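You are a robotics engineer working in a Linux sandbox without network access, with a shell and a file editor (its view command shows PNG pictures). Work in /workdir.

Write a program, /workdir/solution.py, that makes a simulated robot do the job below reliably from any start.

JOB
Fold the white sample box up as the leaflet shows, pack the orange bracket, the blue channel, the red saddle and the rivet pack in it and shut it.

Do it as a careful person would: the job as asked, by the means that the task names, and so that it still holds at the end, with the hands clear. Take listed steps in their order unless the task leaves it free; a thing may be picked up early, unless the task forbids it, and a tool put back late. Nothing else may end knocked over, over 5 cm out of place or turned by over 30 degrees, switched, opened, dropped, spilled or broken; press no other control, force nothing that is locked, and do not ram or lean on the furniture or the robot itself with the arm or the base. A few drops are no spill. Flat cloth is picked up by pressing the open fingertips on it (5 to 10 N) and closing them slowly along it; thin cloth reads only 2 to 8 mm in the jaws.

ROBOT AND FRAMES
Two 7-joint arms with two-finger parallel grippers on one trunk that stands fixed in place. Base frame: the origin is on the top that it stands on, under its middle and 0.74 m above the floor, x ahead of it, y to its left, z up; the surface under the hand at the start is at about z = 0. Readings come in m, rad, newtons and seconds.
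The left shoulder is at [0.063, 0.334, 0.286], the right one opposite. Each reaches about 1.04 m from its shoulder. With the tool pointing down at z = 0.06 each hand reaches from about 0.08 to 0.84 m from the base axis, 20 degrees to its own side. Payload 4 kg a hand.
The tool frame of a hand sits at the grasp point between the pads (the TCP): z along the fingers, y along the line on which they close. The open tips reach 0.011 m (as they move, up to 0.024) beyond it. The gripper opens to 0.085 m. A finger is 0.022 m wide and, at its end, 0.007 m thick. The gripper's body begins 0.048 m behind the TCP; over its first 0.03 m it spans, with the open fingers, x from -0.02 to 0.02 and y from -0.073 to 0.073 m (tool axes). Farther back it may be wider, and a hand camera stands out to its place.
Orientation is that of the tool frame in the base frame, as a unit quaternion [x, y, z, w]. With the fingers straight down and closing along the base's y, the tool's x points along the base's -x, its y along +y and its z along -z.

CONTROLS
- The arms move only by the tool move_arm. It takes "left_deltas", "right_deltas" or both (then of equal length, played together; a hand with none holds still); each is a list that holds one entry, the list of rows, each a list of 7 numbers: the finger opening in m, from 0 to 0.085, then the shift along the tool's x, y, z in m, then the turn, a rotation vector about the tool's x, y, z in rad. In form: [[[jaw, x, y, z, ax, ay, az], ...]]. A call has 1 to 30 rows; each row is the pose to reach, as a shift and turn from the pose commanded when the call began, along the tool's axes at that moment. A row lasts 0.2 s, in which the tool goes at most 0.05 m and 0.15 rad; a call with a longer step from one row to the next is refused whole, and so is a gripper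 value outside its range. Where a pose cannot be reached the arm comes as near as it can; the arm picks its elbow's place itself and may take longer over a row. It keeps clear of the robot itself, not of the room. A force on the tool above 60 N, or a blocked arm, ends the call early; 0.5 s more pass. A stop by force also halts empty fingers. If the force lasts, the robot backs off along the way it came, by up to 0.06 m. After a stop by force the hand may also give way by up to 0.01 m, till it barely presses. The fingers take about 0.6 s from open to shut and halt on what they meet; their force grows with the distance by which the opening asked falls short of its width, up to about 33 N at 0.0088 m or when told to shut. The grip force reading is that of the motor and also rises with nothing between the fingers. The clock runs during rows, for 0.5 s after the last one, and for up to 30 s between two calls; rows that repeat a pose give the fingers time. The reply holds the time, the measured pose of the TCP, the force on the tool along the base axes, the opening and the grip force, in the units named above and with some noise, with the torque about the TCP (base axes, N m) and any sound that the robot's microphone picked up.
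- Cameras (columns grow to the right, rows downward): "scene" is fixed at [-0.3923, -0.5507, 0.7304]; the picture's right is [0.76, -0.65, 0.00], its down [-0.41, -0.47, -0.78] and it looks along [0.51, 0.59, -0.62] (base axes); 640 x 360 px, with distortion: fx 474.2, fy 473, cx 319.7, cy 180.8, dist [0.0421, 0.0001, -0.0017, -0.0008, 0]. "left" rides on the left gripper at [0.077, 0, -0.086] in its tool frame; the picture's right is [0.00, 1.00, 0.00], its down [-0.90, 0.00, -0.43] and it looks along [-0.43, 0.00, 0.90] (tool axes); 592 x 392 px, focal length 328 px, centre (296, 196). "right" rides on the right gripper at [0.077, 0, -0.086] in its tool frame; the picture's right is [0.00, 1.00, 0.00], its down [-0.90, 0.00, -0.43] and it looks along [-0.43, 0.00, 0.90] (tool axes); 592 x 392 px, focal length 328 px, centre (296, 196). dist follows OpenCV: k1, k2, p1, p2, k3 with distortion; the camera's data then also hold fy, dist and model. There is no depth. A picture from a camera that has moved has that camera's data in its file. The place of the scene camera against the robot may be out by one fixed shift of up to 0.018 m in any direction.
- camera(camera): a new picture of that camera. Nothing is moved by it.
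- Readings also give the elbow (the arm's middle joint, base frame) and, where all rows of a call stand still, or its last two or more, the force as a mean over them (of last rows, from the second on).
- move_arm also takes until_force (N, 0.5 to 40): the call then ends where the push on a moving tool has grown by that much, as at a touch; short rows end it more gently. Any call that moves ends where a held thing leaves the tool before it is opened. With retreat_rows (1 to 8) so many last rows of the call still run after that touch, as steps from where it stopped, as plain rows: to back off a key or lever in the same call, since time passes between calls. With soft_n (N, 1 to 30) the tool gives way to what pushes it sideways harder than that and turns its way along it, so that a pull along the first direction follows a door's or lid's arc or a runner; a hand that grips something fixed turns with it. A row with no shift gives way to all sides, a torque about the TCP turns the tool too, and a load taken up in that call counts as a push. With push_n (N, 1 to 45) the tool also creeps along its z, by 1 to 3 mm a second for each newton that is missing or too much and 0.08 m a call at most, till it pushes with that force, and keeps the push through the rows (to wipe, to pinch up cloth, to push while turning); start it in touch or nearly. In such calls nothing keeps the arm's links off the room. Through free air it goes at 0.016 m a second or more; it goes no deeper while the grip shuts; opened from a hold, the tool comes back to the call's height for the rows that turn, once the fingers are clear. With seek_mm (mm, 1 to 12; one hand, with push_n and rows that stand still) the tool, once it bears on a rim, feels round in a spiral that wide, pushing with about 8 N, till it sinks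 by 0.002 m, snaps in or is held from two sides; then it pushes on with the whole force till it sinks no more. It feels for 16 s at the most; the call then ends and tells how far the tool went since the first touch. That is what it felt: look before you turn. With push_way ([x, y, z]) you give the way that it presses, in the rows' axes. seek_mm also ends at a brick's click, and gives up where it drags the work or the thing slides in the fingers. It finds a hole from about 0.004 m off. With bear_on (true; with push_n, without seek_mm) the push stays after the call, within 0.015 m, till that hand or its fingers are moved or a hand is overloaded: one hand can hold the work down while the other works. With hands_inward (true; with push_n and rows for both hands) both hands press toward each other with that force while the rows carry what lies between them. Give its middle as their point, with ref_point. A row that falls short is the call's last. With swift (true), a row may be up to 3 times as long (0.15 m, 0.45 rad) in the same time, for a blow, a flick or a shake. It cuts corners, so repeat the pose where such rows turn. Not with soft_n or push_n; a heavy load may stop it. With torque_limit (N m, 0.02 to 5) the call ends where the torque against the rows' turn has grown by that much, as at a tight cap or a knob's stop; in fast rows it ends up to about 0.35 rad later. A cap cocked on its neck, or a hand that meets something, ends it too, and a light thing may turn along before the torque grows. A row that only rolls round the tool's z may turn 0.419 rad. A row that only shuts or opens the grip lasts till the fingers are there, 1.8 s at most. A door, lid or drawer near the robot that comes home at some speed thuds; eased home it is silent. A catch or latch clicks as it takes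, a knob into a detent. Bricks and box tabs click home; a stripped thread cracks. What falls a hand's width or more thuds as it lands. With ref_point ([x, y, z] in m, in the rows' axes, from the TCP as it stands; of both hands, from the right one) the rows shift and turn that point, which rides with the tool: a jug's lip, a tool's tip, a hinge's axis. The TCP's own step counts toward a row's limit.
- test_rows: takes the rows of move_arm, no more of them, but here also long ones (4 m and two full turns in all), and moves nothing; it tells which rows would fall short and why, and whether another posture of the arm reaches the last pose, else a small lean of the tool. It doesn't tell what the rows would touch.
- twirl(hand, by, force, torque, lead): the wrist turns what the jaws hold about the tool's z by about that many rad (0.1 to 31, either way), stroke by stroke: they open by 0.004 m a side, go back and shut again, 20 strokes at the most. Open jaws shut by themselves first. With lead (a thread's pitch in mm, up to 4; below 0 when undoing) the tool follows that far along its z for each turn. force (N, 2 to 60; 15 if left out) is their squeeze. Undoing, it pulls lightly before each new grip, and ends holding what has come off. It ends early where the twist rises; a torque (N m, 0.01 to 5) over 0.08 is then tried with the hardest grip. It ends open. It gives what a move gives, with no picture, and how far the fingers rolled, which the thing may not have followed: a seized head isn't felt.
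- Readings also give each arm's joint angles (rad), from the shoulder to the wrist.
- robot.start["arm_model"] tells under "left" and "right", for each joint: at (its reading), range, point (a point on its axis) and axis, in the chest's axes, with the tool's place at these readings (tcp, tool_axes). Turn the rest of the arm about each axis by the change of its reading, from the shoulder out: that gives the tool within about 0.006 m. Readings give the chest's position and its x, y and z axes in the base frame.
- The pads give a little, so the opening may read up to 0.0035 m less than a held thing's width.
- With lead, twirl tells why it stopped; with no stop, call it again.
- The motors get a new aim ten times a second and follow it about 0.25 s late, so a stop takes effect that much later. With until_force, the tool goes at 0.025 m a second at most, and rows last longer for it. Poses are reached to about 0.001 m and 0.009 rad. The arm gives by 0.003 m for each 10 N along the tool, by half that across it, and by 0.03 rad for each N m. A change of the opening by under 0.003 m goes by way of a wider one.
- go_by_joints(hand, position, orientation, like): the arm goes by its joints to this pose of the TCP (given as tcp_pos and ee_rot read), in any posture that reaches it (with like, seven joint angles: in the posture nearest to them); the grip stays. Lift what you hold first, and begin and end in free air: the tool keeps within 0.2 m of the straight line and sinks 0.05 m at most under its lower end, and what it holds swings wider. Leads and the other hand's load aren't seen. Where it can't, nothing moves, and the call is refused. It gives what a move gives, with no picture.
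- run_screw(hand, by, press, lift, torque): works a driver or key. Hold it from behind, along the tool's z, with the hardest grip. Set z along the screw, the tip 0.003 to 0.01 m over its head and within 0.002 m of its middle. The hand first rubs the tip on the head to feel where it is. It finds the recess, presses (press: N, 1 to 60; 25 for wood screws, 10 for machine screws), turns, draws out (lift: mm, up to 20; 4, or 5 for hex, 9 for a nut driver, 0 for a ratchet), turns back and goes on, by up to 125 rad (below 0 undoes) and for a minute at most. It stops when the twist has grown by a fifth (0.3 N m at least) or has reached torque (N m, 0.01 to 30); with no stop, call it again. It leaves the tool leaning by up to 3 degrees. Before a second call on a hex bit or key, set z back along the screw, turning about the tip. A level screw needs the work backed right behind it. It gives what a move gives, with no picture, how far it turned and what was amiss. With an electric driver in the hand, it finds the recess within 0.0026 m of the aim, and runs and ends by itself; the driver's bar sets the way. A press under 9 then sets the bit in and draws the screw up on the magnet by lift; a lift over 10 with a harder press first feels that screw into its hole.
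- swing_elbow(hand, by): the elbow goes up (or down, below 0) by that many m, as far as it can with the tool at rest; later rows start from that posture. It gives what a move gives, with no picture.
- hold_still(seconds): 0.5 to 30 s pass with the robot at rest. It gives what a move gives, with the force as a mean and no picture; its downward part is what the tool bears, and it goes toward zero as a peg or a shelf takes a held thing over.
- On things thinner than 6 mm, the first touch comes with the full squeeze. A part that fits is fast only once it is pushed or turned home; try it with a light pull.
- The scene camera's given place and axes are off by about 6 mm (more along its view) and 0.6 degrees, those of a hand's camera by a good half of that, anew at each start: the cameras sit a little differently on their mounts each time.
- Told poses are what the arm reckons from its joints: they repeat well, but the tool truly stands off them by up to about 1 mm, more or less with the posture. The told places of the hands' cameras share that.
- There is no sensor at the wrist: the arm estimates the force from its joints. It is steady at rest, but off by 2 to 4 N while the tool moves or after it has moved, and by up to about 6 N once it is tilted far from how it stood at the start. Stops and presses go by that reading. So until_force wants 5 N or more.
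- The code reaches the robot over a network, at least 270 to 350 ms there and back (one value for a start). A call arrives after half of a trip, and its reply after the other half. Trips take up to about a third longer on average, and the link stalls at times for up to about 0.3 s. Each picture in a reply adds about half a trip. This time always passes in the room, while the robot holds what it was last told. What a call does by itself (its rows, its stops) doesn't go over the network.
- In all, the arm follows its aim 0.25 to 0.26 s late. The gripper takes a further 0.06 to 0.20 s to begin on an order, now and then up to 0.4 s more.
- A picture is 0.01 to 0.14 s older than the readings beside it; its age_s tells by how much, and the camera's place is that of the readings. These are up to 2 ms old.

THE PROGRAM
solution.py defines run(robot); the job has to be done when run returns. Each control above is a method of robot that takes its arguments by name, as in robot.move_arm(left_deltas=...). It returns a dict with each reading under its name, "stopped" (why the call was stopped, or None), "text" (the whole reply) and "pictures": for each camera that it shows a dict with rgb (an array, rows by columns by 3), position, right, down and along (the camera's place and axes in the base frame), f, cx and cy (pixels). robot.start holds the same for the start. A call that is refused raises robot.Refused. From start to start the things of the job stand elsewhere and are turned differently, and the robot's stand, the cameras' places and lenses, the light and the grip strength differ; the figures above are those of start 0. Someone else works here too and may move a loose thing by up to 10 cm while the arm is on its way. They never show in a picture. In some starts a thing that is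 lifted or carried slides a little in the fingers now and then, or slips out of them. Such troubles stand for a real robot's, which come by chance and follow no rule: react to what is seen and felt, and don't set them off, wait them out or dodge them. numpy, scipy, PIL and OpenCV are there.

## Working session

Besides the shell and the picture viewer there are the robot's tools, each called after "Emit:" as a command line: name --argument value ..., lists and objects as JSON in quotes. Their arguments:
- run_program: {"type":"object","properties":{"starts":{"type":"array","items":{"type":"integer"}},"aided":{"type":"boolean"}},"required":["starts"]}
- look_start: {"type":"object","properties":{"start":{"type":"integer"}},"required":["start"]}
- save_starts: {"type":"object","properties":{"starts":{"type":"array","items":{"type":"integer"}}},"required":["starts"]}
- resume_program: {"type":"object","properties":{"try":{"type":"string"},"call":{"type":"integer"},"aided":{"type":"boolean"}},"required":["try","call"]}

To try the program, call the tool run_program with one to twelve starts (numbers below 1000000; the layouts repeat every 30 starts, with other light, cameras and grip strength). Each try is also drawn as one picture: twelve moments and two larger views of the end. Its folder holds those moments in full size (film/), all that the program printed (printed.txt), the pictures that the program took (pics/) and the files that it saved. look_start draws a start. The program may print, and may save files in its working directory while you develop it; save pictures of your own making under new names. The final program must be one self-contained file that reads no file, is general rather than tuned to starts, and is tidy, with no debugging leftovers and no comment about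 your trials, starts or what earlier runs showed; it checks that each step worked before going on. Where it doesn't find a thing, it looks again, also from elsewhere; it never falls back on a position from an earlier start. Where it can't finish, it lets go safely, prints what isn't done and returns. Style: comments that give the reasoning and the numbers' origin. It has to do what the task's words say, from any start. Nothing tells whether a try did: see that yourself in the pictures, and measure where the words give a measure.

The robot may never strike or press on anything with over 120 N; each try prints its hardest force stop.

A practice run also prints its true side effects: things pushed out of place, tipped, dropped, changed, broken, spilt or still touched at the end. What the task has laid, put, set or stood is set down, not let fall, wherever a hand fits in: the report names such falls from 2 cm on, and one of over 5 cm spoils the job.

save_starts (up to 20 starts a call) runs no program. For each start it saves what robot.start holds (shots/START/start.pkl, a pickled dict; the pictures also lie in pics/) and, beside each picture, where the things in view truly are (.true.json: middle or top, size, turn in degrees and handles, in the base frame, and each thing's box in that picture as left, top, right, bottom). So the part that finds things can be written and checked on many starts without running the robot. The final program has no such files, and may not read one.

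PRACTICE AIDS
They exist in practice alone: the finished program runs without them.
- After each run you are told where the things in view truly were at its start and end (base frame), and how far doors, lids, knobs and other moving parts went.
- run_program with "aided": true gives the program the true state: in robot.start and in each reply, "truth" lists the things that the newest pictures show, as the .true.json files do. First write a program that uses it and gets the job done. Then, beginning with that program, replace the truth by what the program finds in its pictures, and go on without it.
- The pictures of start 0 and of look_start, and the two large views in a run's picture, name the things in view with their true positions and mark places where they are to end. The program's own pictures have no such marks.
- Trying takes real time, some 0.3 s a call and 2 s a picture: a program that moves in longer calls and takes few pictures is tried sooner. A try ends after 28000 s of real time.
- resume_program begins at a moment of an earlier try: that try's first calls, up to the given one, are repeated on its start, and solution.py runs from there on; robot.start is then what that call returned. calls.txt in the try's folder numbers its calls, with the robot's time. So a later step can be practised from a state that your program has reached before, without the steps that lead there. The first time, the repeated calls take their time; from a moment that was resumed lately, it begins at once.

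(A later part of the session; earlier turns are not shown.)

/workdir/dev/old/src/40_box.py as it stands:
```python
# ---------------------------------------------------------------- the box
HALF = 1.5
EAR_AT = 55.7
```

```bash
cd /workdir && cat dev/src/40_box.py dev/src/45_sight.py
```

```text
# ---------------------------------------------------------------- the box
# The blank is given lying flat, in mm: origin on the table under the base's middle, u toward the
# lid, v to the left. The figures are measured from close pictures of the flat blank.

CARD = 3.0              # thickness; the creases bend about its middle
HALF = CARD / 2
WALL = 39.0             # height of the walls, from crease to crease or edge
DEPTH, WIDTH = 118.0, 193.0
EAR_AT = 55.7           # the ears' creases, from the middle of a side
ROLL_TOP, INNER = 7.0, 36.5
LID, WING, FLAP = 108.5, 30.3, 31.0

SIDES = {1: "left side", -1: "right side"}
WINGS = {1: "left wing", -1: "right wing"}
EARS = {(1, 1): "left back ear", (1, -1): "left front ear", (-1, 1): "right back ear", (-1, -1): "right front ear"}


class Panel:
    """A stiff piece of the card, joined to its parent by a crease."""

    def __init__(self, parent, crease, corners):
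        self.parent = parent
        # The crease's frame: origin on the table, x outward over the panel, y along the crease.
        self.crease = on_table(crease[0] * MM, crease[1] * MM, crease[2])
        self.corners = cv2.convexHull(np.float32(corners))[:, 0].astype(float) * MM
        self.runs = np.roll(self.corners, -1, 0) - self.corners
        self.normals = unit(self.runs[:, ::-1] * [1, -1])
        spans = zip(self.corners.min(0), self.corners.max(0))
        grid = itertools.product(*(np.linspace(low, high, int((high - low) / 0.014) + 2) for low, high in spans))
        self.balls = np.array([[u, v, HALF * MM, CARD * MM] for u, v in grid])

    def fold(self, degrees):
        return turn(-self.crease[:3, 1], degrees, self.crease[:3, 3] + UP * HALF * MM)

    def covers(self, points):
        return (points[:, :2] @ self.normals.T <= (self.corners * self.normals).sum(1)).all(1)


def make_panels():
    def both(*corners):
        return [(u, v * side) for u, v in corners for side in (1, -1)]

    panels = {
        "base": Panel(None, (59, 0, 180), both((-59, 96.5), (59, 96.5))),
        "front wall": Panel("base", (-59, 0, 180), both((-59, 97.5), (-98, 97.5))),
        "wall top": Panel("front wall", (-98, 0, 180), both((-98, 93.5), (-105, 93.5))),
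        "inner wall": Panel("wall top", (-105, 0, 180), both((-105, 93.5), (-141.5, 90.5))),
        "back wall": Panel("base", (59, 0, 0), both((59, 96), (98, 96))),
        "lid": Panel("back wall", (98, 0, 0), both((98, 92.7), (206.5, 92.7))),
        "flap": Panel("lid", (206.5, 0, 0), both((206.5, 87.3), (237.4, 75.8)))}
    for s in (1, -1):
        panels[SIDES[s]] = Panel("base", (0, 96.5 * s, 90 * s),
                                 [(u, v * s) for u in (-EAR_AT, EAR_AT) for v in (96.5, 135.5)])
        wing = [(104.6, 92.7), (107.7, 101), (118.5, 112.5), (138, 123), (189, 123), (200.2, 92.7)]
        panels[WINGS[s]] = Panel("lid", (163, 92.7 * s, 90 * s), np.multiply(wing, (1, s)))
    for (s, end), name in EARS.items():
        tip = 104.3 - 1.4 * end
        ear = [(EAR_AT, 99), (tip, 99), (tip, 123.3), (85.3 - end, 133.3), (EAR_AT, 133.3)]
        panels[name] = Panel(SIDES[s], (EAR_AT * end, 116 * s, 90 - 90 * end), np.multiply(ear, (end, s)))
    return panels


PANELS = make_panels()


def on_blank(points):
    return np.any([panel.covers(points) for panel in PANELS.values()], 0)


def outline(name):
    """Points every 5 mm round a panel, the outward direction at each, and whether the card is cut there."""
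    panel, points, outward = PANELS[name], [], []
    for corner, run, normal in zip(panel.corners, panel.runs, panel.normals):
        n = int(np.linalg.norm(run) / 0.005)
        points += [[*(corner + run * (k + 0.5) / n), HALF * MM] for k in range(n)]
        outward += [[*normal, 0]] * n
    points, outward = np.array(points), np.array(outward)
    cut = ~on_blank(points + outward * MM)
    tabs = (points[:, 0] < -0.141) & (np.abs(np.abs(points[:, 1]) - 0.052) < 0.02)
    return points[~tabs], outward[~tabs], cut[~tabs]


OUTLINES = {name: outline(name) for name in PANELS}


class Box:
    """Where the box lies and how far each crease is folded (degrees; 0 is flat, 90 square).

    The angle of the base is its tilt about the back crease.
    """

    def __init__(self, frame, angles=None):
        self.frame, self.angles = frame, angles or dict.fromkeys(PANELS, 0.0)

    def at(self, frame):
        return Box(frame, self.angles)

    def folded(self, angles):
        return Box(self.frame, {**self.angles, **angles})

    def places(self):
        """For each panel, the motion from the flat blank to where it is now."""
        places = {}
        for name, panel in PANELS.items():
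            place = places.get(panel.parent, self.frame)
            places[name] = place @ panel.fold(self.angles[name]) if self.angles[name] else place
        return places

    def edges(self, names=PANELS):
        """Points round panels, the outward directions there, the panels' inner normals, and which are cut."""
        sets = [(apply(self.places[n], points), outward @ self.places[n][:3, :3].T,
                 np.tile(self.places[n][:3, 2], (len(cut), 1)), cut) for n in names for points, outward, cut in [OUTLINES[n]]]
        return [np.concatenate(column) for column in zip(*sets)]

    def balls(self, above=0.006):
        """The card above a height, as small balls."""
        balls = np.vstack([moved(self.places[name], panel.balls) for name, panel in PANELS.items()])
        return balls[balls[:, 2] > above]

    def sight(self, eye, points):
        """Tells for each point whether card lies in front of it, and whether card lies behind it."""
        front, behind = np.zeros((2, len(points)), bool)
        reach = np.linalg.norm(points - eye, axis=1)
        for name, place in self.places.items():
            start, ends = ((p - place[:3, 3]) @ place[:3, :3] for p in (eye, points))
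            share = (HALF * MM - start[2]) / (ends[:, 2] - start[2] + 1e-9)
            hit = PANELS[name].covers(start + share[:, None] * (ends - start))
            front |= hit & ((share - 1) * reach < -CARD * MM)
            behind |= hit & ((share - 1) * reach >= -CARD * MM)
        return front, behind


# ---------------------------------------------------------------- seeing

CELL = 0.004                                # m; the table is mapped in such squares
MAP_FROM, MAP_SIZE = np.array([-0.3, -0.7]), (250, 350)
MAP = np.dstack([*(np.mgrid[:MAP_SIZE[0], :MAP_SIZE[1]] * CELL + MAP_FROM[:, None, None]), np.zeros(MAP_SIZE)])
VIVID = 0.56                                # saturation; the table has up to 0.52, the parts 0.64 and more
FAINT = 0.17                                # contrast; white on brown gives about 0.7, a crease's shadow 0.1


def cell_of(points):
    """The map's index of places, as a pair of arrays."""
    index = np.rint((np.asarray(points)[..., :2] - MAP_FROM) / CELL).astype(int)
    return tuple(np.moveaxis(np.clip(index, 0, np.subtract(MAP_SIZE, 1)), -1, 0))


def nudge(six):
    return pose(six[:3], Rotation.from_rotvec(six[3:]).as_matrix())


class View:
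    """A hand camera's picture, with the robot itself masked out."""

    def __init__(self, hand, picture, mounts, tool, jaw, balls):
        self.hand, self.mounts = hand, mounts
        self.told = pose(picture["position"], np.transpose([picture[k] for k in ("right", "down", "along")]))
        self.focal, self.middle = picture["f"], np.array([picture["cx"], picture["cy"]]) - 0.5
        # The card is slightly warm in colour; this balance makes it grey.
        rgb = np.float32(picture["rgb"] / np.array([1.04, 1, 0.93]))
        hue, self.colour, _ = cv2.split(cv2.cvtColor(cv2.GaussianBlur(rgb, (0, 0), 0.8), cv2.COLOR_RGB2HSV))
        self.hue = wrap(hue - 100) + 100
        # Both the table and the card's cut edges are brown, so blue, and blue over red, set the
        # white faces off from them; the logarithm makes that contrast the same in light and shade.
        red, _, blue = cv2.split(cv2.GaussianBlur(rgb, (0, 0), 0.6))
        self.white = 0.7 * np.log((blue + 10) * (blue + 3) / (red + 3))
        self.table = np.float32((self.colour > 0.22) & (self.colour < 0.62) & (np.abs(self.hue - 26) < 14))
        self.clear = np.ones(hue.shape, np.float32)
        self.clear[290:] = 0        # the gripper's links fill the rows below
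        for side in (1, -1):
            pad = itertools.product((-0.013, 0.0125), side * (jaw / 2 + np.array([-0.003, 0.016])),
                                    (-0.02, tip_length(jaw) + 0.001))
            cv2.fillConvexPoly(self.clear, cv2.convexHull(np.int32(self.pixels(apply(tool, list(pad))))), 0)
        rays = unit(np.dstack([*(np.mgrid[:hue.shape[0], :hue.shape[1]][::-1] - self.middle[:, None, None]),
                               np.full(hue.shape, self.focal)])) @ self.told[:3, :3].T
        for ball in balls:
            line = ball[:3] - self.told[:3, 3]
            self.clear[rays @ line > np.sqrt(max(line @ line - (ball[3] + 0.008) ** 2, 0))] = 0

    @property
    def camera(self):
        return self.told @ nudge(self.mounts[self.hand])

    def pixels(self, points):
        camera = self.camera
        local = (points - camera[:3, 3]) @ camera[:3, :3]
        return self.middle + self.focal * local[..., :2] / np.maximum(local[..., 2:], 0.001)

    def place(self, pixel, height):
        """The point at a height that a pixel shows."""
        camera = self.camera
        ray = camera[:3, :3] @ [*(pixel - self.middle), self.focal]
        return camera[:3, 3] + ray * (height - camera[2, 3]) / ray[2]


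def sample(image, pixels):
    return map_coordinates(image, np.moveaxis(pixels, -1, 0)[::-1], order=1)


def table_map(views, height=0.0):
    """The plane at a height, from above: 1 where table shows there, -1 where it does not, 0 unseen."""
    total, count = 0, 0
    for view in views:
        pixels = view.pixels(MAP + UP * height)
        seen = sample(view.clear, pixels)
        total, count = total + seen * (2 * sample(view.table, pixels) - 1), count + seen
    return total / np.maximum(count, 1)


def search_box(views, box):
    """Rough places of the box, one for each half turn: table just outside its edges, none just inside."""
    *edges, cut = box.at(np.eye(4)).edges()
    points, outward, normals = (a[cut][::2] for a in edges)
    step = 0.007 * unit((outward - normals) * [1, 1, 0] + 1e-6)
    levels = np.rint(points[:, 2] / 0.02).astype(int)
    maps = {k: np.pad(table_map(views, k * 0.02), 70) for k in set(levels)}
    found = []
    for degrees in range(0, 360, 3):
        score = np.zeros(MAP_SIZE)
        for sign in (1, -1):
            shifts = np.rint(apply(turn(UP, degrees), points + sign * step) / CELL).astype(int) + 70
            for level, (i, j, _) in zip(levels, shifts):
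                score += sign * maps[level][i:i + MAP_SIZE[0], j:j + MAP_SIZE[1]]
        found.append((score.max(), *(MAP_FROM + CELL * np.array(np.unravel_index(score.argmax(), MAP_SIZE))), degrees))
    best = max(found)
    rival = max(f for f in found if abs(wrap(f[3] - best[3])) > 90)
    return [box.at(on_table(*f[1:])) for f in (best, rival)]


def rims(view, box, names=PANELS):
    """Where a view should show white card next to brown.

    A cut edge has a rim on each face. If the edge is turned toward the camera, the rim on the face
    in view counts, and the other one too where card lies behind it. If it is turned away, only
    the first one does, and like a crease only against the table. Gives the edge points' indices, their
    faces (1 inner, -1 outer), their pixels, and the directions from white to brown in the picture.
    """
    points, outward, normals, cut = (np.concatenate([a, a]) for a in box.edges(names))
    index, face = np.arange(len(points)) % (len(points) // 2), np.repeat([1, -1], len(points) // 2)
    normals = normals * face[:, None]
    points = points + normals * HALF * MM
    eye = view.camera[:3, 3]
    toward = unit(eye - points)
    face_shown, edge_shown = (normals * toward).sum(1), (outward * toward).sum(1)
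    brown = unit(outward * face_shown[:, None] - normals * edge_shown[:, None])
    hidden, backed = box.sight(eye, points - brown * 2 * MM)
    covered, on_card = box.sight(eye, points + brown * 4 * MM)
    pixels = view.pixels(points)
    valid = np.where(cut & (edge_shown > 0.45), backed, (face_shown > 0.3) & ~on_card & ~covered)
    valid &= ~hidden & (sample(view.clear, pixels) > 0.99)
    along = unit(view.pixels(points + np.cross(normals, outward) * MM) - pixels + 1e-9)
    across = along[:, ::-1] * [1, -1]
    across *= np.sign(((view.pixels(points + brown * MM) - pixels) * across).sum(1))[:, None]
    return index[valid], face[valid], pixels[valid], across[valid]


def contrast(view, pixels, across, offsets):
    """The fall from white to brown at offsets across rims, averaged a little along them."""
    places = pixels[:, None] + offsets[:, None] * across[:, None]
    places = places + np.array([-2, 0, 2])[:, None, None, None] * (across[:, None, ::-1] * [1, -1])
    inner, outer = places - across[:, None], places + across[:, None]
    clear = (sample(view.clear, inner) * sample(view.clear, outer)).min(0) > 0.99
    return (sample(view.white, inner) - sample(view.white, outer)).mean(0) * clear


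def match_rims(view, box, reach, names):
    """Like rims, but with the pixels moved to the edges that the picture shows within reach of them."""
    index, face, pixels, across = rims(view, box, names)
    offsets = np.arange(-reach, reach + 0.1, 0.25)
    falls = contrast(view, pixels, across, offsets)
    off = offsets[(falls * (1 - 0.3 * np.abs(offsets) / reach)).argmax(1)]
    found = falls.max(1) > FAINT
    return index[found], face[found], (pixels + off[:, None] * across)[found], across[found]


def rim_falls(views, box, names):
    """The contrast at each rim that the views should show."""
    return np.concatenate([contrast(view, *rims(view, box, names)[2:], np.linspace(-1.5, 1.5, 4)).max(1) for view in views])


def fit_box(views, box, creases=(), calibrate=False, names=PANELS):
    """Fits the box's place and the given creases to the pictures, and the cameras' mounts if asked.

    Gives the box and the share of its rims that the pictures show where they should be.
    """
    mounts, first = views[0].mounts, box

    def build(x):
        if calibrate:
            mounts.update(zip(HANDS, x[-12:].reshape(2, 6) * MM))
        return first.at(first.frame @ on_table(x[0] * MM, x[1] * MM, x[2])).folded(
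            {name: first.angles[name] + change for name, change in zip(creases, x[3:])})

    def misses(x):
        points, _, normals, _ = build(x).edges(names)
        out = [((view.pixels(points[i] + normals[i] * face[:, None] * HALF * MM) - target) * across).sum(1)
               for view, (i, face, target, across) in zip(views, matches)]
        return np.concatenate(out + [x / spread])

    # What the pictures leave open stays as it was: mm and degrees, then mm and mrad of the mounts.
    spread = np.array([20, 20, 10] + [10] * len(creases) + [8, 8, 8, 15, 15, 15] * 2 * calibrate)
    x = np.zeros(len(spread))
    for reach in (10, 5, 3):
        matches = [match_rims(view, build(x), reach, names) for view in views]
        x = least_squares(misses, x, loss="cauchy", f_scale=reach / 5, max_nfev=12).x
    box = build(x)
    falls = rim_falls(views, box, names)
    return box, (falls > FAINT).sum() / max(len(falls), 40)


def best_folding(views, box, foldings, names):
    """The box with that of the foldings (crease angles) which explains the most rims of the named panels."""
    return max((box.folded(folding) for folding in foldings),
               key=lambda trial: np.clip(rim_falls(views, trial, names) - FAINT, -FAINT, FAINT).sum())
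```

```bash
cd /workdir && cat dev/src/47_parts.py dev/src/50_strokes.py
```

```text
# ---------------------------------------------------------------- the parts and the table

def block(x, y, z):
    return list(itertools.product(x, y, z))


class Part:
    """A part in its own frame: origin on the table under its middle, x along its length."""

    def __init__(self, hues, corners, grips, slot):
        self.hues = hues                        # the range of its median hue, in degrees
        self.corners = MM * np.array(corners)   # their convex hull is its outline
        self.grips = grips                      # best first: closing direction (degrees), middle (y), width (mm)
        self.slot = slot * MM                   # its place across the box
        far = np.abs(self.corners).max(0) - 0.005
        self.balls = np.array([[*p, 0.005] for p in block(
            np.linspace(-far[0], far[0], 7), np.linspace(-far[1], far[1], 4), (0.008, far[2]))])


# In the order of packing: the channel is best taken by its long sides, so it goes in while
# there is room beside it. The slots leave 10 mm between the parts, and keep red and orange apart.
PARTS = {
    "blue channel": Part((205, 240), block((-30, 30), (-15, 15), (0, 24)),
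                         [(90, 0, 30), (0, 9, 60), (0, -9, 60)], -23),
    "orange bracket": Part((6.7, 21), block((-25, 25), (-16, 16), (0, 2.5)) + block((-25, 25), (13.5, 16), (28,)),
                           [(0, 8, 50), (90, 14.7, 2.5)], 62),
    "rivet pack": Part((36, 56), block((-27.5, 27.5), (-17, 17), (0, 24)), [(0, 0, 55), (90, 0, 34)], 19),
    "red saddle": Part((-8, 6.7), block((-28, 28), (-15, 15), (0, 2.5)) + block((-13.5, 13.5), (-15, 15), (24,)),
                       [(0, 0, 27), (90, 0, 30)], -63)}

COMPASS = np.transpose([cosd(np.arange(24) * 15), sind(np.arange(24) * 15)])


def blobs(view, part):
    """The patches of a part's colour and size: each one's rough place, and its extent all round.

    An extent does not count where the robot or the picture's border may have cut it short.
    """
    low, high = part.hues
    mask = (view.colour > (0.4 if low > 180 else VIVID)) & (view.hue > low - 6) & (view.hue < high + 6)
    count, labels, stats, middles = cv2.connectedComponentsWithStats(
        cv2.morphologyEx(np.uint8(mask), cv2.MORPH_OPEN, np.ones((3, 3))))
    for k in range(1, count):
        place = view.place(middles[k], 0.012)
        scale = (place - view.camera[:3, 3]) @ view.camera[:3, 2] / view.focal
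        if stats[k, cv2.CC_STAT_AREA] > 80 and 0.018 < scale * np.sqrt(stats[k, cv2.CC_STAT_AREA]) < 0.07 \
                and low < np.median(view.hue[labels == k]) <= high:
            pixels = np.argwhere(labels == k)[:, ::-1]
            ends = pixels[(pixels @ COMPASS.T).argmax(0)]
            yield view, place, (ends * COMPASS).sum(1) + 0.7, sample(view.clear, ends[:, None] + 3 * COMPASS).min(1) > 0.9


def find_part(views, name):
    """The frame at which a part's outline agrees with the pictures, or None."""
    part = PARTS[name]
    patches = [patch for view in views for patch in blobs(view, part)]
    groups = [[p for p in patches if np.linalg.norm(p[1] - patch[1]) < 0.03] for patch in patches]
    groups = [(sum(p[3].sum() for p in group), group) for group in groups]
    for _, group in sorted((g for g in groups if g[0] >= 20), key=lambda g: -g[0]):
        def misses(x):
            corners = apply(on_table(x[0] * MM, x[1] * MM, x[2]), part.corners)
            return np.concatenate([((view.pixels(corners) @ COMPASS.T).max(0) - extent)[counts]
                                   for view, _, extent, counts in group])

        fit = min((least_squares(misses, [*group[0][1][:2] / MM, degrees], loss="soft_l1", max_nfev=20)
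                   for degrees in range(20, 360, 60)), key=lambda fit: fit.cost)
        if np.median(np.abs(fit.fun)) < 4:
            return on_table(fit.x[0] * MM, fit.x[1] * MM, fit.x[2])
    return None


def distances(mask):
    """For each cell of the map, how far it is to the nearest marked one."""
    return cv2.distanceTransform(np.uint8(~mask), cv2.DIST_L2, 5) * CELL


class Ground:
    """Where the table is bare, and what stands on it besides the things of the job."""

    def __init__(self, views, box, parts):
        table = table_map(views)
        flat = apply(np.linalg.inv(box.frame), MAP.reshape(-1, 3))
        ours = distances(on_blank(flat).reshape(MAP_SIZE)) < 0.01
        for frame in parts:
            ours |= np.linalg.norm(MAP - frame[:3, 3], axis=2) < 0.05
        top = np.zeros(MAP_SIZE, np.uint8)
        seen = cv2.erode(np.uint8(table > 0.5), np.ones((7, 7)))
        cv2.fillConvexPoly(top, cv2.convexHull(np.argwhere(seen)[:, ::-1]), 1)
        strange = cv2.morphologyEx(np.uint8((table < -0.9) & ~ours) * top, cv2.MORPH_OPEN, np.ones((5, 5))) > 0
        self.free = distances(strange)
        self.bare = distances(cv2.medianBlur(np.uint8((table < 0.2) & ~ours | (top == 0)), 5) > 0)
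        # Anything strange is taken to be shaped like the leaflet, a board that leans away from the
        # robot at 54 degrees and is 0.27 m high. It may also stand unseen behind the mast: one
        # huge ball keeps the arms in front of that slope.
        balls = [[-0.06 - 5 * sind(54), 0, -5 * cosd(54), 5]]
        for column, marks in zip(MAP.transpose(1, 0, 2)[::7], (strange & (MAP[..., 0] > 0)).T[::7]):
            for x, y, _ in column[marks][:50:7]:
                balls.append([x, y, min((x - column[marks][0, 0]) * 1.38, 0.27) - 0.025, 0.02])
        self.balls = np.array(balls)


# ---------------------------------------------------------------- strokes
# A stroke is a list of (tool pose, jaw, pace). Those below are given in a crease's frame: origin
# on the table under the crease, x outward over the flat panel, z up; lengths are in mm.
# Open fingers curl at a push on their backs, so the card is pushed with the shut fingers' narrow
# side. A crease springs back to about 0.55 of the angle that it was held at, so a panel that is
# to stand by itself is folded to some 150 degrees, held for 3 s and let back slowly.

EDGE_AXES = [hand_axes(way, (0, lean)) for lean in (0, 12, -12) for way in (0, 180)]
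DWELL = 15      # rows


def tip(x, y, z, axes, pace=2 * SLOW):
    return tip_at(MM * np.array([x, y, z]), axes), 0, pace


def face(x, y, z, axes, pace=2 * SLOW):
    """The shut fingers with their inward side at x and their lowest corner at z."""
    tool = tip(x, y, z, axes)[0]
    tool[0, 3] += MM * x - apply(tool, finger_corners()[::2])[:, 0].min()
    return tool, 0, pace


def corner(x, z, axes, side, pace=2 * SLOW):
    """The shut fingers with the inward (side -1) or outward (1) edge of their tips at x and z."""
    edge = axes @ [0.011 * side * np.sign(axes[0, 0]), 0, tip_length(0)]
    return pose(MM * np.array([x, 0, z]) - edge, axes), 0, pace


def middle(x, y, z, axes, jaw=0):
    """The point midway between the fingertips at a place, with an opening in mm."""
    return pose(MM * np.array([x, y, z]) - axes[:, 2] * tip_length(jaw * MM), axes), jaw * MM, 2 * SLOW


def holding(x, ys=(0,), leans=(15, 25, 35), asides=(0, -40, 40, -80, 80)):
    """Ways to hold the card down behind a crease, leaning away from the other hand."""
    return [[tip(x, y, CARD, hand_axes(way, (-lean * cosd(aside), lean * sind(aside))))]
            for lean in leans for y in ys for aside in asides for way in (180, 110, 250)]


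def fold_up(axes, length, over):
    """Folds a panel that already stands off the table to an angle, and lets it come back."""
    def on_back(angle, radius):
        return face(radius * cosd(angle) + HALF * sind(angle), 0, HALF + radius * sind(angle) - HALF * cosd(angle), axes)

    # Up to square the fingers' side bears on the panel's edge, which is 0.28 of its length above their tips.
    stroke = [face(length + 5, 0, 0.5, axes, EASY)] + [
        face(length * cosd(a) + HALF * sind(a) - np.interp(a, (25, 60), (3, 0.6)), 0, length * (sind(a) - 0.28), axes)
        for a in np.linspace(17, min(over, 92), 12)]
    if over <= 92:
        return stroke + [face(length, 0, 0.6 * length, axes)]
    stroke += [on_back(a, length - 6.5) for a in np.linspace(92, 125, 5)]
    stroke += [tip(length * cosd(over) + 3, 0, length * sind(over), axes)] * DWELL
    return stroke + [on_back(a, length - 8.5) for a in np.linspace(over - 8, 65, 12)]


def fold_ear(way, lean, end, start, over):
    """Sweeps an ear of a standing side round and lets it back; end is the sign of its crease's y.

    The fingers push low down, where the base keeps the side from giving way. As the ear still
    levers the side out a little, they finish with a push on the side.
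    """
    def behind(angle, side):
        ear = turn((0, -1, 0), side, UP * HALF * MM) @ turn((end, 0, 0), angle, MM * np.array([0, end * EAR_AT, HALF]))
        point, inward = apply(ear, MM * np.array([5.5, end * (EAR_AT + 36), 0])), ear[:3, 2]
        point[2] = max(point[2], 0.007)
        tool = tip_at(point, hand_axes(way + 15 * end, lean - 7 * inward[:2]))
        tool[:2, 3] -= inward[:2] * ((apply(tool, finger_corners()) - point) @ inward).max()
        return tool, 0, EASY

    stroke = [behind(a, np.interp(a, (70, 130), (82, 90))) for a in np.linspace(start, over, 19)]
    stroke += stroke[-1:] * DWELL + [behind(a, 90) for a in np.linspace(over, 65, 9)]
    axes = hand_axes(way, lean)
    return stroke + [face(12, end * 82, 25, axes, EASY), face(12, end * 40, 25, axes, EASY),
                     face(-0.5, end * 40, 25, axes, SLOW), face(12, end * 40, 25, axes, SLOW)]


def crimp(way, angle):
    """Breaks the front wall's upper creases, which a push on its edge would leave straight.

    The upright fingers shut on the slanting wall, just beyond those creases.
    """
    lift = 38 * (sind(angle) - sind(47))
    rows = [(52, 80, 36, 0), (52, 40 + lift, 36, 0), (44, 38, 18, 0), (38, 35, 4, 0), (38, 35, 0, 0)]
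    rows += [(40, 25, 0, -12)] * DWELL + [(33, 39, 0, 0), (33, 40, 10, 0), (33, 40, 20, 0), (33, 85, 30, 0)]
    return [middle(x, 0, z, hand_axes(way, (lean, 0)), jaw) for x, z, jaw, lean in rows]


# The path (x, z, lean) on which the flat of the fingertips leads the inner wall's edge over the
# ears. It runs some 5 mm inside of the edge's free path, so that friction keeps hold of it.
ROLL = np.array([(30, 59, 12), (15, 62, 8), (0, 63, 4), (-15, 60, 0), (-25, 52, 0), (-33, 40.5, 0), (-35, 30, 0),
                 (-33, 19, -4), (-25, 12, -8), (-18, 9, -10), (-14, 8, -10), (-24, 7, 0)])


def roll_in(way, aside, edge):
    """Rolls the inner wall in from where its edge (x, z) is, and stays in front of it."""
    x, z = edge
    if z > 35:
        ahead = ROLL[np.argmax(ROLL[:, 0] < max(x - 5, -34)):]
        lean = ahead[0, 2]
        path = [(x + 3, z + 20, lean), (x + 3, z + 4, lean), (x, z - 9, lean), *ahead]
    else:
        path = [(-50, 50, 0), (-50, 19, 0), *ROLL[-5:]]
    return [middle(x, 0, z, hand_axes(way, (lean, aside))) for x, z, lean in path]


def tip_up(axes):
    """Lifts the tray by its front wall about the back crease, and lets it down to where it stays.

    The frame's x runs from that crease to the front wall, whose face is at 119.5; the 4 mm less
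    make the friction that lifts it.
    """
    def at(angle, radius=115.5, pace=EASY):
        return face(radius * cosd(angle + 6), 0, HALF + radius * sind(angle + 6), axes, pace)
    return ([at(0, 128), at(0, pace=SLOW)] + [at(a) for a in np.linspace(0, 91, 16)] + [at(91)] * DWELL
            + [at(a) for a in np.linspace(90, 48, 9)] + [at(48, 135, 2 * SLOW)])


def on_lid(back, lid, along, flap=None):
    """A point (x, z) of the lid's outer face in the back crease's frame, or with flap, of the flap's edge."""
    point, way = np.array([WALL * cosd(back), HALF + WALL * sind(back)]), back + lid
    point += along * np.array([cosd(way), sind(way)])
    if flap is not None:
        way += flap
        point += FLAP * np.array([cosd(way), sind(way)])
    return point + HALF * np.array([sind(way), -cosd(way)])


def lid_finger(back, lid, way, aside, down=0.0, pace=EASY):
    """The fingers behind the lid. As it comes over they move toward its crease, where they also hold the box."""
    slope = back + lid
    if slope < 90:
        x, z = on_lid(back, lid, LID) - (0, 10)
    else:
        x, z = on_lid(back, lid, np.interp(slope, (95, 110, 125), (95, 70, 45)))
    return corner(x, z - down, hand_axes(way, (np.interp(slope, (95, 110, 170, 180), (0, 6, 6, 0)), aside)), -1, pace)


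def swing_lid(way, aside, back, lid):
    """Brings the open lid over the tray; the back wall takes most of the turn until it meets the ears."""
    turns = np.linspace(-6, 140 - back - lid, 16)
    backs = np.minimum(back + 0.85 * turns, 90)
    return [lid_finger(b, back + lid + t - b, way, aside) for b, t in zip(backs, turns)]


def bend_flap(way, aside, flap):
    """Bends the flap under the half shut lid, and stays on the front wall as a chute for it.

    Its edge clears the inner wall, whose face is at x = -109.5, only when it is bent beyond 98 degrees.
    """
    def at(lid, angle, shift):
        x, z = on_lid(90, lid, LID, max(angle, flap)) + shift
        return corner(x, z, hand_axes(way, (-7, aside)), 1)
    return [at(60, 0, (-12, -24)), at(60, 0, (-12, -9)), at(61, 46, (0, -9)), at(63, 65, (1, -8)), at(64, 80, (3, -8)),
            at(65, 92, (4, -8)), at(67, 100, (3, -8)), corner(-106, 43, hand_axes(way, (-10, aside)), 1, SLOW)]
```

```bash
cd /workdir && cat dev/src/55_bench.py
```

```text
# ---------------------------------------------------------------- the workplace

MIDDLE = pose((0.047, 0, 0))        # the flat blank fits in the smallest circle about this point
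RADIUS = 0.11                       # m; the mean distance of its area from there
ABOVE = 0.09                        # m; fingertips at this height pass over walls and parts


def key_poses(tools, height):
    """Seven poses that stand for a piece of work, from above its start to above its end."""
    tools = [tools[k] for k in np.rint(np.linspace(0, len(tools) - 1, 5)).astype(int)]
    return np.array([hover(tools[0], height), *tools, hover(tools[-1], height)])


def push_spots():
    """Where a finger can move the flat blank: a point, and the outward directions of the edges there.

    A plain edge has one, a notch has two, and a spot on top of the card has none.
    """
    points, outward, _, cut = Box(np.eye(4)).edges()
    spots = [(point * [1, 1, 0], out[None]) for point, out in zip(points[cut][::4], outward[cut][::4])
             for ends in [point + 0.011 * np.outer((1, -1), np.cross(UP, out))]
             if on_blank(ends - 0.003 * out).all() and not on_blank(ends + 0.016 * out).any()]
    for u, v, ways in ((102.9, 95.9, (0, 137)), (-105.7, 93.5, (95, 180)), (-120, 70, ()), (0, 70, ()), (150, 70, ())):
        spots += [(MM * np.array([u, v * s, 0]), np.reshape([(cosd(way), sind(way) * s, 0) for way in ways], (-1, 3)))
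                  for s in (1, -1)]
    return spots


def against(frame, spot, axes, off):
    """The shut fingertips down at the table, a little off the edges of a spot."""
    point, outward = apply(frame, spot[0]), spot[1] @ frame[:3, :3].T
    tool = tip_at(point, axes)
    sole = apply(tool, block(np.linspace(-0.011, 0.011, 12), np.linspace(-0.0065, 0.0065, 7), [tip_length(0)]))
    return pose(np.linalg.pinv(outward) @ (off - ((sole[sole[:, 2] < CARD * MM] - point) @ outward.T).min(0))) @ tool


def push_miss(spots, motion):
    """By how much fingers at these spots fail to give the blank a motion, from 0 to 1.

    A flat thing slides along the force on it and turns with that force's moment, taken at the
    mean radius of its area. The friction at an edge is not trusted fully, and that on top of the
    card even less: it slips under a finger almost as readily as on the table.
    """
    def miss(friction):
        pushes = [(point - MIDDLE[:3, 3], side * friction * np.cross(UP, out) - out) for point, outward in spots
                  for out in (outward if len(outward) else block((1, -1), (1, -1), [0])) for side in (1, -1)]
        return nnls(np.transpose([force + np.cross(arm, force) / RADIUS for arm, force in pushes]), motion)[1]
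    return (miss(0.1) + 2 * miss(0.4)) / 3 + 0.2 * sum(not len(outward) for _, outward in spots)


class Bench:
    """Keeps track of where the box and the parts are, and moves them about."""

    def __init__(self, robot):
        self.rig = Rig(robot)
        self.box = Box(np.eye(4))
        self.parts = {}
        self.ground = None

    # ------------------------------------------------------------ looking

    def overview(self, spread=0.15):
        """Pictures of the whole workplace from both hands, from ahead and from straight above."""
        rig, views = self.rig, []
        for x, z, lean in ((0.40, 0.45, -28), (0.27 + (spread - 0.15) / 2, 0.42, 0)):
            rig.travel({h: rig.goal(h, (x, spread, z), hand_axes(0, (lean, 0))) for h in HANDS}, ABOVE)
            views += [rig.look(h) for h in HANDS]
        return views

    def look_at(self, targets, ways, distance, hands=HANDS):
        """A picture of the first target within easy reach, with the camera facing one of the ways."""
        leans = [(0, 0), (12, 0), (0, 12), (0, -12), (12, 12), (12, -12)]
        runs = np.array([[viewpoint(target, hand_axes(way, lean), distance)]
                         for target in targets for lean in leans for way in ways])
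        plan = self.rig.plan_one(runs, np.linspace(0, -0.5, len(runs)), hands)
        if plan.ease < 0.2:
            return []
        self.rig.travel(plan.goals, ABOVE)
        return [self.rig.look(plan.hand)]

    def search(self, views):
        """The box wherever the pictures show it, and the share of its rims that they show."""
        return max((fit_box(views, box) for box in search_box(views, self.box)), key=lambda fit: fit[1])

    def survey(self):
        """Finds everything. The flat blank, seen from all sides, also tells how the cameras sit."""
        rig = self.rig
        rig.play({h: rig.path(h, [(hover(rig.aim[h], 0.32), 0, 2 * EASY)]) for h in HANDS})
        for spread in (0.15, 0.25, 0.12):
            high = self.overview(spread)
            self.box = self.search(high)[0]
            self.map_ground(high)
            views, targets = list(high), apply(self.box.frame, [(0.047, 0, 0), (-0.02, 0, 0), (0.12, 0, 0)])
            for hand, side in zip(HANDS, (1, -1)):
                for way, distance in ((50, 0.24), (-40, 0.22), (-110, 0.34), (-170, 0.24)):
                    views += self.look_at(targets, [side * way, side * (way + 25)], distance, [hand])
            self.box, share = fit_box(views, self.box, calibrate=True)
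            if share > 0.85:
                self.map_ground(high)
                for name in PARTS:
                    self.see_part(name, views)
                return
        raise Trouble("the flat box was not found")

    def map_ground(self, views):
        parts = [find_part(views, name) for name in PARTS]
        self.ground = Ground(views, self.box, [frame for frame in parts if frame is not None])
        self.rig.room = self.ground.balls

    def see_part(self, name, views):
        """Finds a part in these pictures or else in new ones; tells whether these were enough."""
        for spread in (None, 0.15, 0.3, 0.42):
            frame = find_part(self.overview(spread) if spread else views, name)
            if frame is not None:
                self.parts[name] = frame
                return not spread
        raise Trouble(f"the {name} was not found")

    def see_box(self, foldings=({},), names=()):
        """Measures the box anew; tells whether the hands could stay where they are for it.

        After work on creases, foldings lists the angles that they may have now, and names the
        panels that tell them apart.
        """
        def fit(start):
            if names:
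                still = [name for name in PANELS if name not in names]
                start = best_folding(views, fit_box(views, start, names=still)[0] if still else start, foldings, names)
            # The wall top is too narrow for its angle to show.
            return fit_box(views, start, [name for name in foldings[0] if name != "wall top"])

        for spread in (None, 0.15, 0.25):
            views = self.overview(spread) if spread else [self.rig.look(h) for h in HANDS]
            box, share = fit(self.box)
            if share < 0.7:      # it has been moved, or the raised tray has come down
                starts = [self.box.folded({"base": 0}), *search_box(views, self.box.folded(foldings[len(foldings) // 2]))]
                box, share = max([(box, share)] + [fit(start) for start in starts], key=lambda found: found[1])
            if share > 0.7 or spread and share > 0.55:
                self.box = box
                return not spread
        raise Trouble("the box was not found")

    # ------------------------------------------------------------ moving the parts

    def obstacles(self, but=None):
        parts = [moved(frame, PARTS[name].balls) for name, frame in self.parts.items() if name != but]
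        return np.vstack([self.box.balls(), *parts])

    def plan_part(self, name, goals, height):
        """How to carry a part to one of the goals at a height: the plan, its poses, its goal and the grip's width."""
        frame, around, options = self.parts[name], self.obstacles(name), []
        for grip, flip, lean in itertools.product(PARTS[name].grips, (-90, 90), range(-30, 31, 10)):
            way, middle, width = grip
            liking = 0.15 * (grip == PARTS[name].grips[0]) - abs(lean) / 100
            # The tips stay 6 mm up, above card and flanges; the pads' middle is 9 mm higher.
            grasp = on_table(0, middle * MM, way + flip) @ tip_at(
                np.array([-0.009 * sind(lean), 0, 0.006]), hand_axes(0, (lean, 0)), width * MM)
            fingers = finger_balls((width + 9) * MM)
            for rank, goal in enumerate(goals):
                room = min(gap(moved(f @ grasp, fingers), around) for f in (frame, goal))
                if room > 0:
                    start, end = frame @ grasp, goal @ grasp
                    ahead = pose((max(0.13 - start[0, 3], 0), 0, 0)) @ start      # out from beside the mast
                    carry = [start, *key_poses([ahead, *between(ahead, end, 0.02, 0.2)], 0)[1:-1]]
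                    run = [hover(start, ABOVE), start, *raised(np.array(carry), height), end, hover(end, ABOVE)]
                    options.append((run, goal, width * MM, liking + 50 * min(room, 0.006) - rank / 50))
        if not options:
            return None
        plan = self.rig.plan_one(np.array([o[0] for o in options]), np.array([o[3] for o in options]))
        return (plan, *options[plan.work][:3]) if plan.ease > 0.05 else None

    def move_part(self, name, goals, height):
        """Tries once to carry a part to one of the goals; tells whether there was a way to.

        Afterwards its place is known again, whether it arrived, had been moved or slipped out.
        """
        rig, expected = self.rig, self.parts[name]
        choice = self.plan_part(name, goals, height)
        if not choice:
            return False
        plan, run, goal, width = choice
        hand, wide = plan.hand, width + 0.012
        rig.travel(plan.goals, ABOVE - 0.03)
        rig.grip(hand, max(wide, 0.05))      # shut, the fingers would hide the part's near end
        if not self.see_part(name, [rig.look(hand)]):
            return True
        # All parts but the bracket look the same after half a turn, and nobody turns it that far.
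        frame = min((self.parts[name] @ turn(UP, flip) for flip in (0, 180)), key=lambda f: apart(f, expected))
        if np.linalg.norm(frame[:3, 3] - expected[:3, 3]) > 0.008 or apart(frame, expected) > 0.025:
            return True
        grasp = frame @ np.linalg.inv(expected) @ run[1]
        with attempt():
            rig.move(hand, [(hover(grasp, ABOVE), wide, SLOW), (hover(grasp, 0.045), wide, EASY)])
            if rig.move(hand, [(grasp, wide, 2 * SLOW)], until_force=8):
                raise Trouble(f"the fingers do not get round the {name}")
            rig.grip(hand, max(width - 0.012, 0))
            if not self.holds(hand, width):
                raise Trouble(f"the {name} is not properly between the fingers")
            rig.move(hand, [(raised(grasp, height), rig.jaw[hand], EASY)]
                     + [(tool, rig.jaw[hand], 2 * EASY) for tool in run[3:-2]])
        if self.holds(hand, width):
            down = raised(rig.aim[hand], run[-2][2, 3] - 0.001 - rig.aim[hand][2, 3])
            rig.move(hand, [(down, rig.jaw[hand], SLOW)], until_force=7)
        rig.grip(hand, max(width, rig.width(hand)) + 0.008)
        rig.leave([hand], ABOVE)
        rig.grip(hand, max(wide, 0.05))
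        self.see_part(name, [rig.look(hand)])
        return True

    def holds(self, hand, width):
        """The pads give, so the opening may read up to 3.5 mm less than what they hold."""
        return max(width - 0.005, 0.0003) < self.rig.width(hand) < width + 0.003

    def set_aside(self, name, taken, near, headings):
        """Tries to put a part on bare table near a place, away from the taken ground and the other parts."""
        others = np.array([frame[:3, 3] for n, frame in self.parts.items() if n != name])
        free = (self.ground.bare > 0.04) & (taken > 0.06) & (np.abs(MAP - (0.27, 0, 0)) < (0.12, 0.45, 1)).all(2)
        spots = sorted((spot for spot in MAP[::8, ::8][free[::8, ::8]] if np.linalg.norm(others - spot, axis=1).min() > 0.08),
                       key=lambda spot: np.linalg.norm(spot - near))
        spots = spots[:2] + spots[2::len(spots) // 6 + 1]
        return self.move_part(name, [on_table(*spot[:2], degrees) for spot in spots for degrees in headings], 0.036)

    def swept(self, frames):
        """For each cell of the map, how far it is from the box in any of these frames."""
        mask = np.zeros(MAP_SIZE, bool)
        for frame in frames:
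            mask[cell_of(self.box.at(frame).balls(0))] = True
        return distances(mask)

    def clear_way(self, frames):
        """Sets aside the parts that the box would sweep in these frames, the most awkward first."""
        swept = self.swept(frames)
        for _ in range(16):
            in_way = sorted((frame[0, 3], name, frame) for name, frame in self.parts.items()
                            if swept[cell_of(frame[:3, 3])] < 0.045 and not self.inside(name, 0.015))
            if not in_way:
                return
            if not any(self.set_aside(name, swept, frame[:3, 3], heading(frame) + np.array([0, 70, -70]))
                       for _, name, frame in in_way):
                break
        raise Trouble("a part lies in the way of the box")

    def inside(self, name, slack=0.0):
        """Whether a part lies in the tray, clear of where the lid's flap and wings go."""
        corners = apply(np.linalg.inv(self.box.frame) @ self.parts[name], PARTS[name].corners)
        return self.box.angles["inner wall"] > 60 and (np.abs(corners[:, :2] - (0.003, 0)) - slack < (0.04, 0.085)).all()

    # ------------------------------------------------------------ moving the box

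    def room_round(self, frame):
        """The distance from the box's lower edges to anything that stands on the table."""
        points = self.box.at(frame).edges()[0]
        return (self.ground.free[cell_of(points)] + points[:, 2] / 2).min()

    def route(self, goal):
        """Frames from the box's place to the goal that give way to what stands ahead or behind."""
        frames = between(self.box.frame @ MIDDLE, goal @ MIDDLE, 0.012, 0.1) @ np.linalg.inv(MIDDLE)
        shifts = [pose((x * MM, 0, 0)) for x in sorted(range(-40, 41, 5), key=abs)]
        return [max(shifts @ frame, key=lambda f: min(self.room_round(f), 0.008)) for frame in frames[:-1]] + [goal]

    def approach(self, plan, height):
        """Takes the hands above their work; tells whether the box is still where the plan took it to be."""
        if plan.ease <= 0:
            raise Trouble("the hands cannot reach the box")
        planned = self.box.frame
        self.rig.travel(plan.goals, height - 0.03)
        return self.see_box() and apart(planned, self.box.frame) < 0.008

    def plan_push(self, frames):
        """How to push the blank through frames: the plan, and for each hand the poses along its way."""
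        step = np.linalg.inv(frames[0] @ MIDDLE) @ frames[-1] @ MIDDLE
        shift, spin = apply(turn(UP, -heading(step) / 2), step[:3, 3]), UP * np.radians(heading(step))
        spots = [(point, outward) for point, outward in push_spots()
                 if min(outward @ unit(shift + np.cross(spin, point - MIDDLE[:3, 3])), default=-1) < -0.3]
        axes = [hand_axes(way, lean) for lean in ((0, 0), (14, 0), (8, 14), (8, -14), (26, 0)) for way in (0, 90, -90)]
        options, around = [], self.obstacles()
        for a, (k, spot) in itertools.product(axes, enumerate(spots)):
            ways = [against(frames[0], spot, a, 0.006)] + [against(frame, spot, a, MM) for frame in frames]
            if min(gap(moved(tool, HAND_BALLS), around) for tool in ways[::2]) > 0.008:
                options.append((k, ways))
        index, runs = [k for k, _ in options], np.array([key_poses(ways, ABOVE) for _, ways in options])
        liking = -3 * np.array([[push_miss((a, b), unit(shift + RADIUS * spin)) for a in spots] for b in spots])
        liking = liking[np.ix_(index, index)]
        plan = max(self.rig.plan_two(runs, runs, liking), self.rig.plan_one(runs, liking.diagonal() - 0.5),
                   key=lambda plan: plan.score)
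        return plan, {hand: options[k][1] for hand, k in ((plan.hand, plan.work), (other(plan.hand), plan.help))
                      if k is not None}

    def push(self, route):
        """Pushes the flat blank along the first part of a route."""
        rig = self.rig
        for count in (8, 4):
            frames = [self.box.frame, *route[:count]]
            plan, ways = self.plan_push(frames)
            if plan.ease > 0.25 and plan.score > 0.1:
                break
        if self.approach(plan, ABOVE):
            ways = {hand: self.box.frame @ np.linalg.inv(frames[0]) @ way for hand, way in ways.items()}
            with attempt():
                rig.play({hand: rig.path(hand, [(hover(way[0], 0.005), 0, 2 * EASY), (way[0], 0, SLOW)])
                          for hand, way in ways.items()})
                rig.play({hand: [(pose(place, a[:3, :3]), 0) for a, b in zip(way, way[1:])
                                 for place in np.linspace(a[:3, 3], b[:3, 3], 4)[1:]] for hand, way in ways.items()})
            rig.play({hand: rig.path(hand, [(hover(rig.aim[hand], ABOVE), 0, 2 * EASY)]) for hand in ways})
            self.box = self.box.at(frames[-1])
            self.see_box()

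    def carry(self, route, sides):
        """Takes the box by one of its standing sides and leads it along the first part of a route."""
        rig, places, jaw = self.rig, self.box.at(np.eye(4)).places, 0.018
        grasps = [tip_at(apply(places[name] @ crease, MM * np.array([WALL, 0, HALF])) - 0.014 * UP,
                         crease[:3, :3] @ hand_axes(way, (0, lean)))
                  for lean in (0, 12, -12, 24, -24) for name in sides for crease in [PANELS[name].crease] for way in (90, -90)]
        for count in (20, 8, 3):
            frames = [self.box.frame, *route[:count]]
            runs = np.array([key_poses(frames @ grasp, 0.12) for grasp in grasps])
            plan = rig.plan_one(runs, np.linspace(0, -0.2, len(runs)))
            if plan.ease > 0.25:
                break
        if self.approach(plan, 0.12):
            hand, grasp = plan.hand, grasps[plan.work]
            with attempt():
                rig.grip(hand, jaw)
                rig.move(hand, [(self.box.frame @ grasp @ pose(-0.025 * UP), jaw, EASY), (self.box.frame @ grasp, jaw, 2 * SLOW)])
                rig.grip(hand, 0)
                rig.move(hand, [(frame @ grasp, 0, EASY) for frame in frames[1:]])
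            frame = rig.aim[hand] @ np.linalg.inv(grasp)
            self.box = self.box.at(on_table(*frame[:2, 3], heading(frame)))
            rig.grip(hand, jaw)
            rig.leave([hand], 0.12)
            self.see_box()

    def shift(self, goal):
        """Brings the box to another place on the table."""
        for _ in range(20):
            if apart(self.box.frame, goal) < 0.012:
                return
            route = self.route(goal)
            self.clear_way(route)
            if standing := [name for name in SIDES.values() if self.box.angles[name] > 70]:
                self.carry(route, standing)
            else:
                self.push(route)
        raise Trouble("the box does not follow the hands")

    def stations(self, home):
        """Places for the box, nearest to home first, with table under its base and nothing standing close."""
        frames = [pose((x, y, 0)) @ home @ turn(UP, degrees) for x in np.arange(-3, 4) * 0.02
                  for y in np.arange(-3, 4) * 0.04 for degrees in (0, 25, -25)]
        return sorted((f for f in frames if self.room_round(f) > 0.02 and self.ground.bare[cell_of(f[:3, 3])] > 0.075),
                      key=lambda f: apart(f, home))
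```

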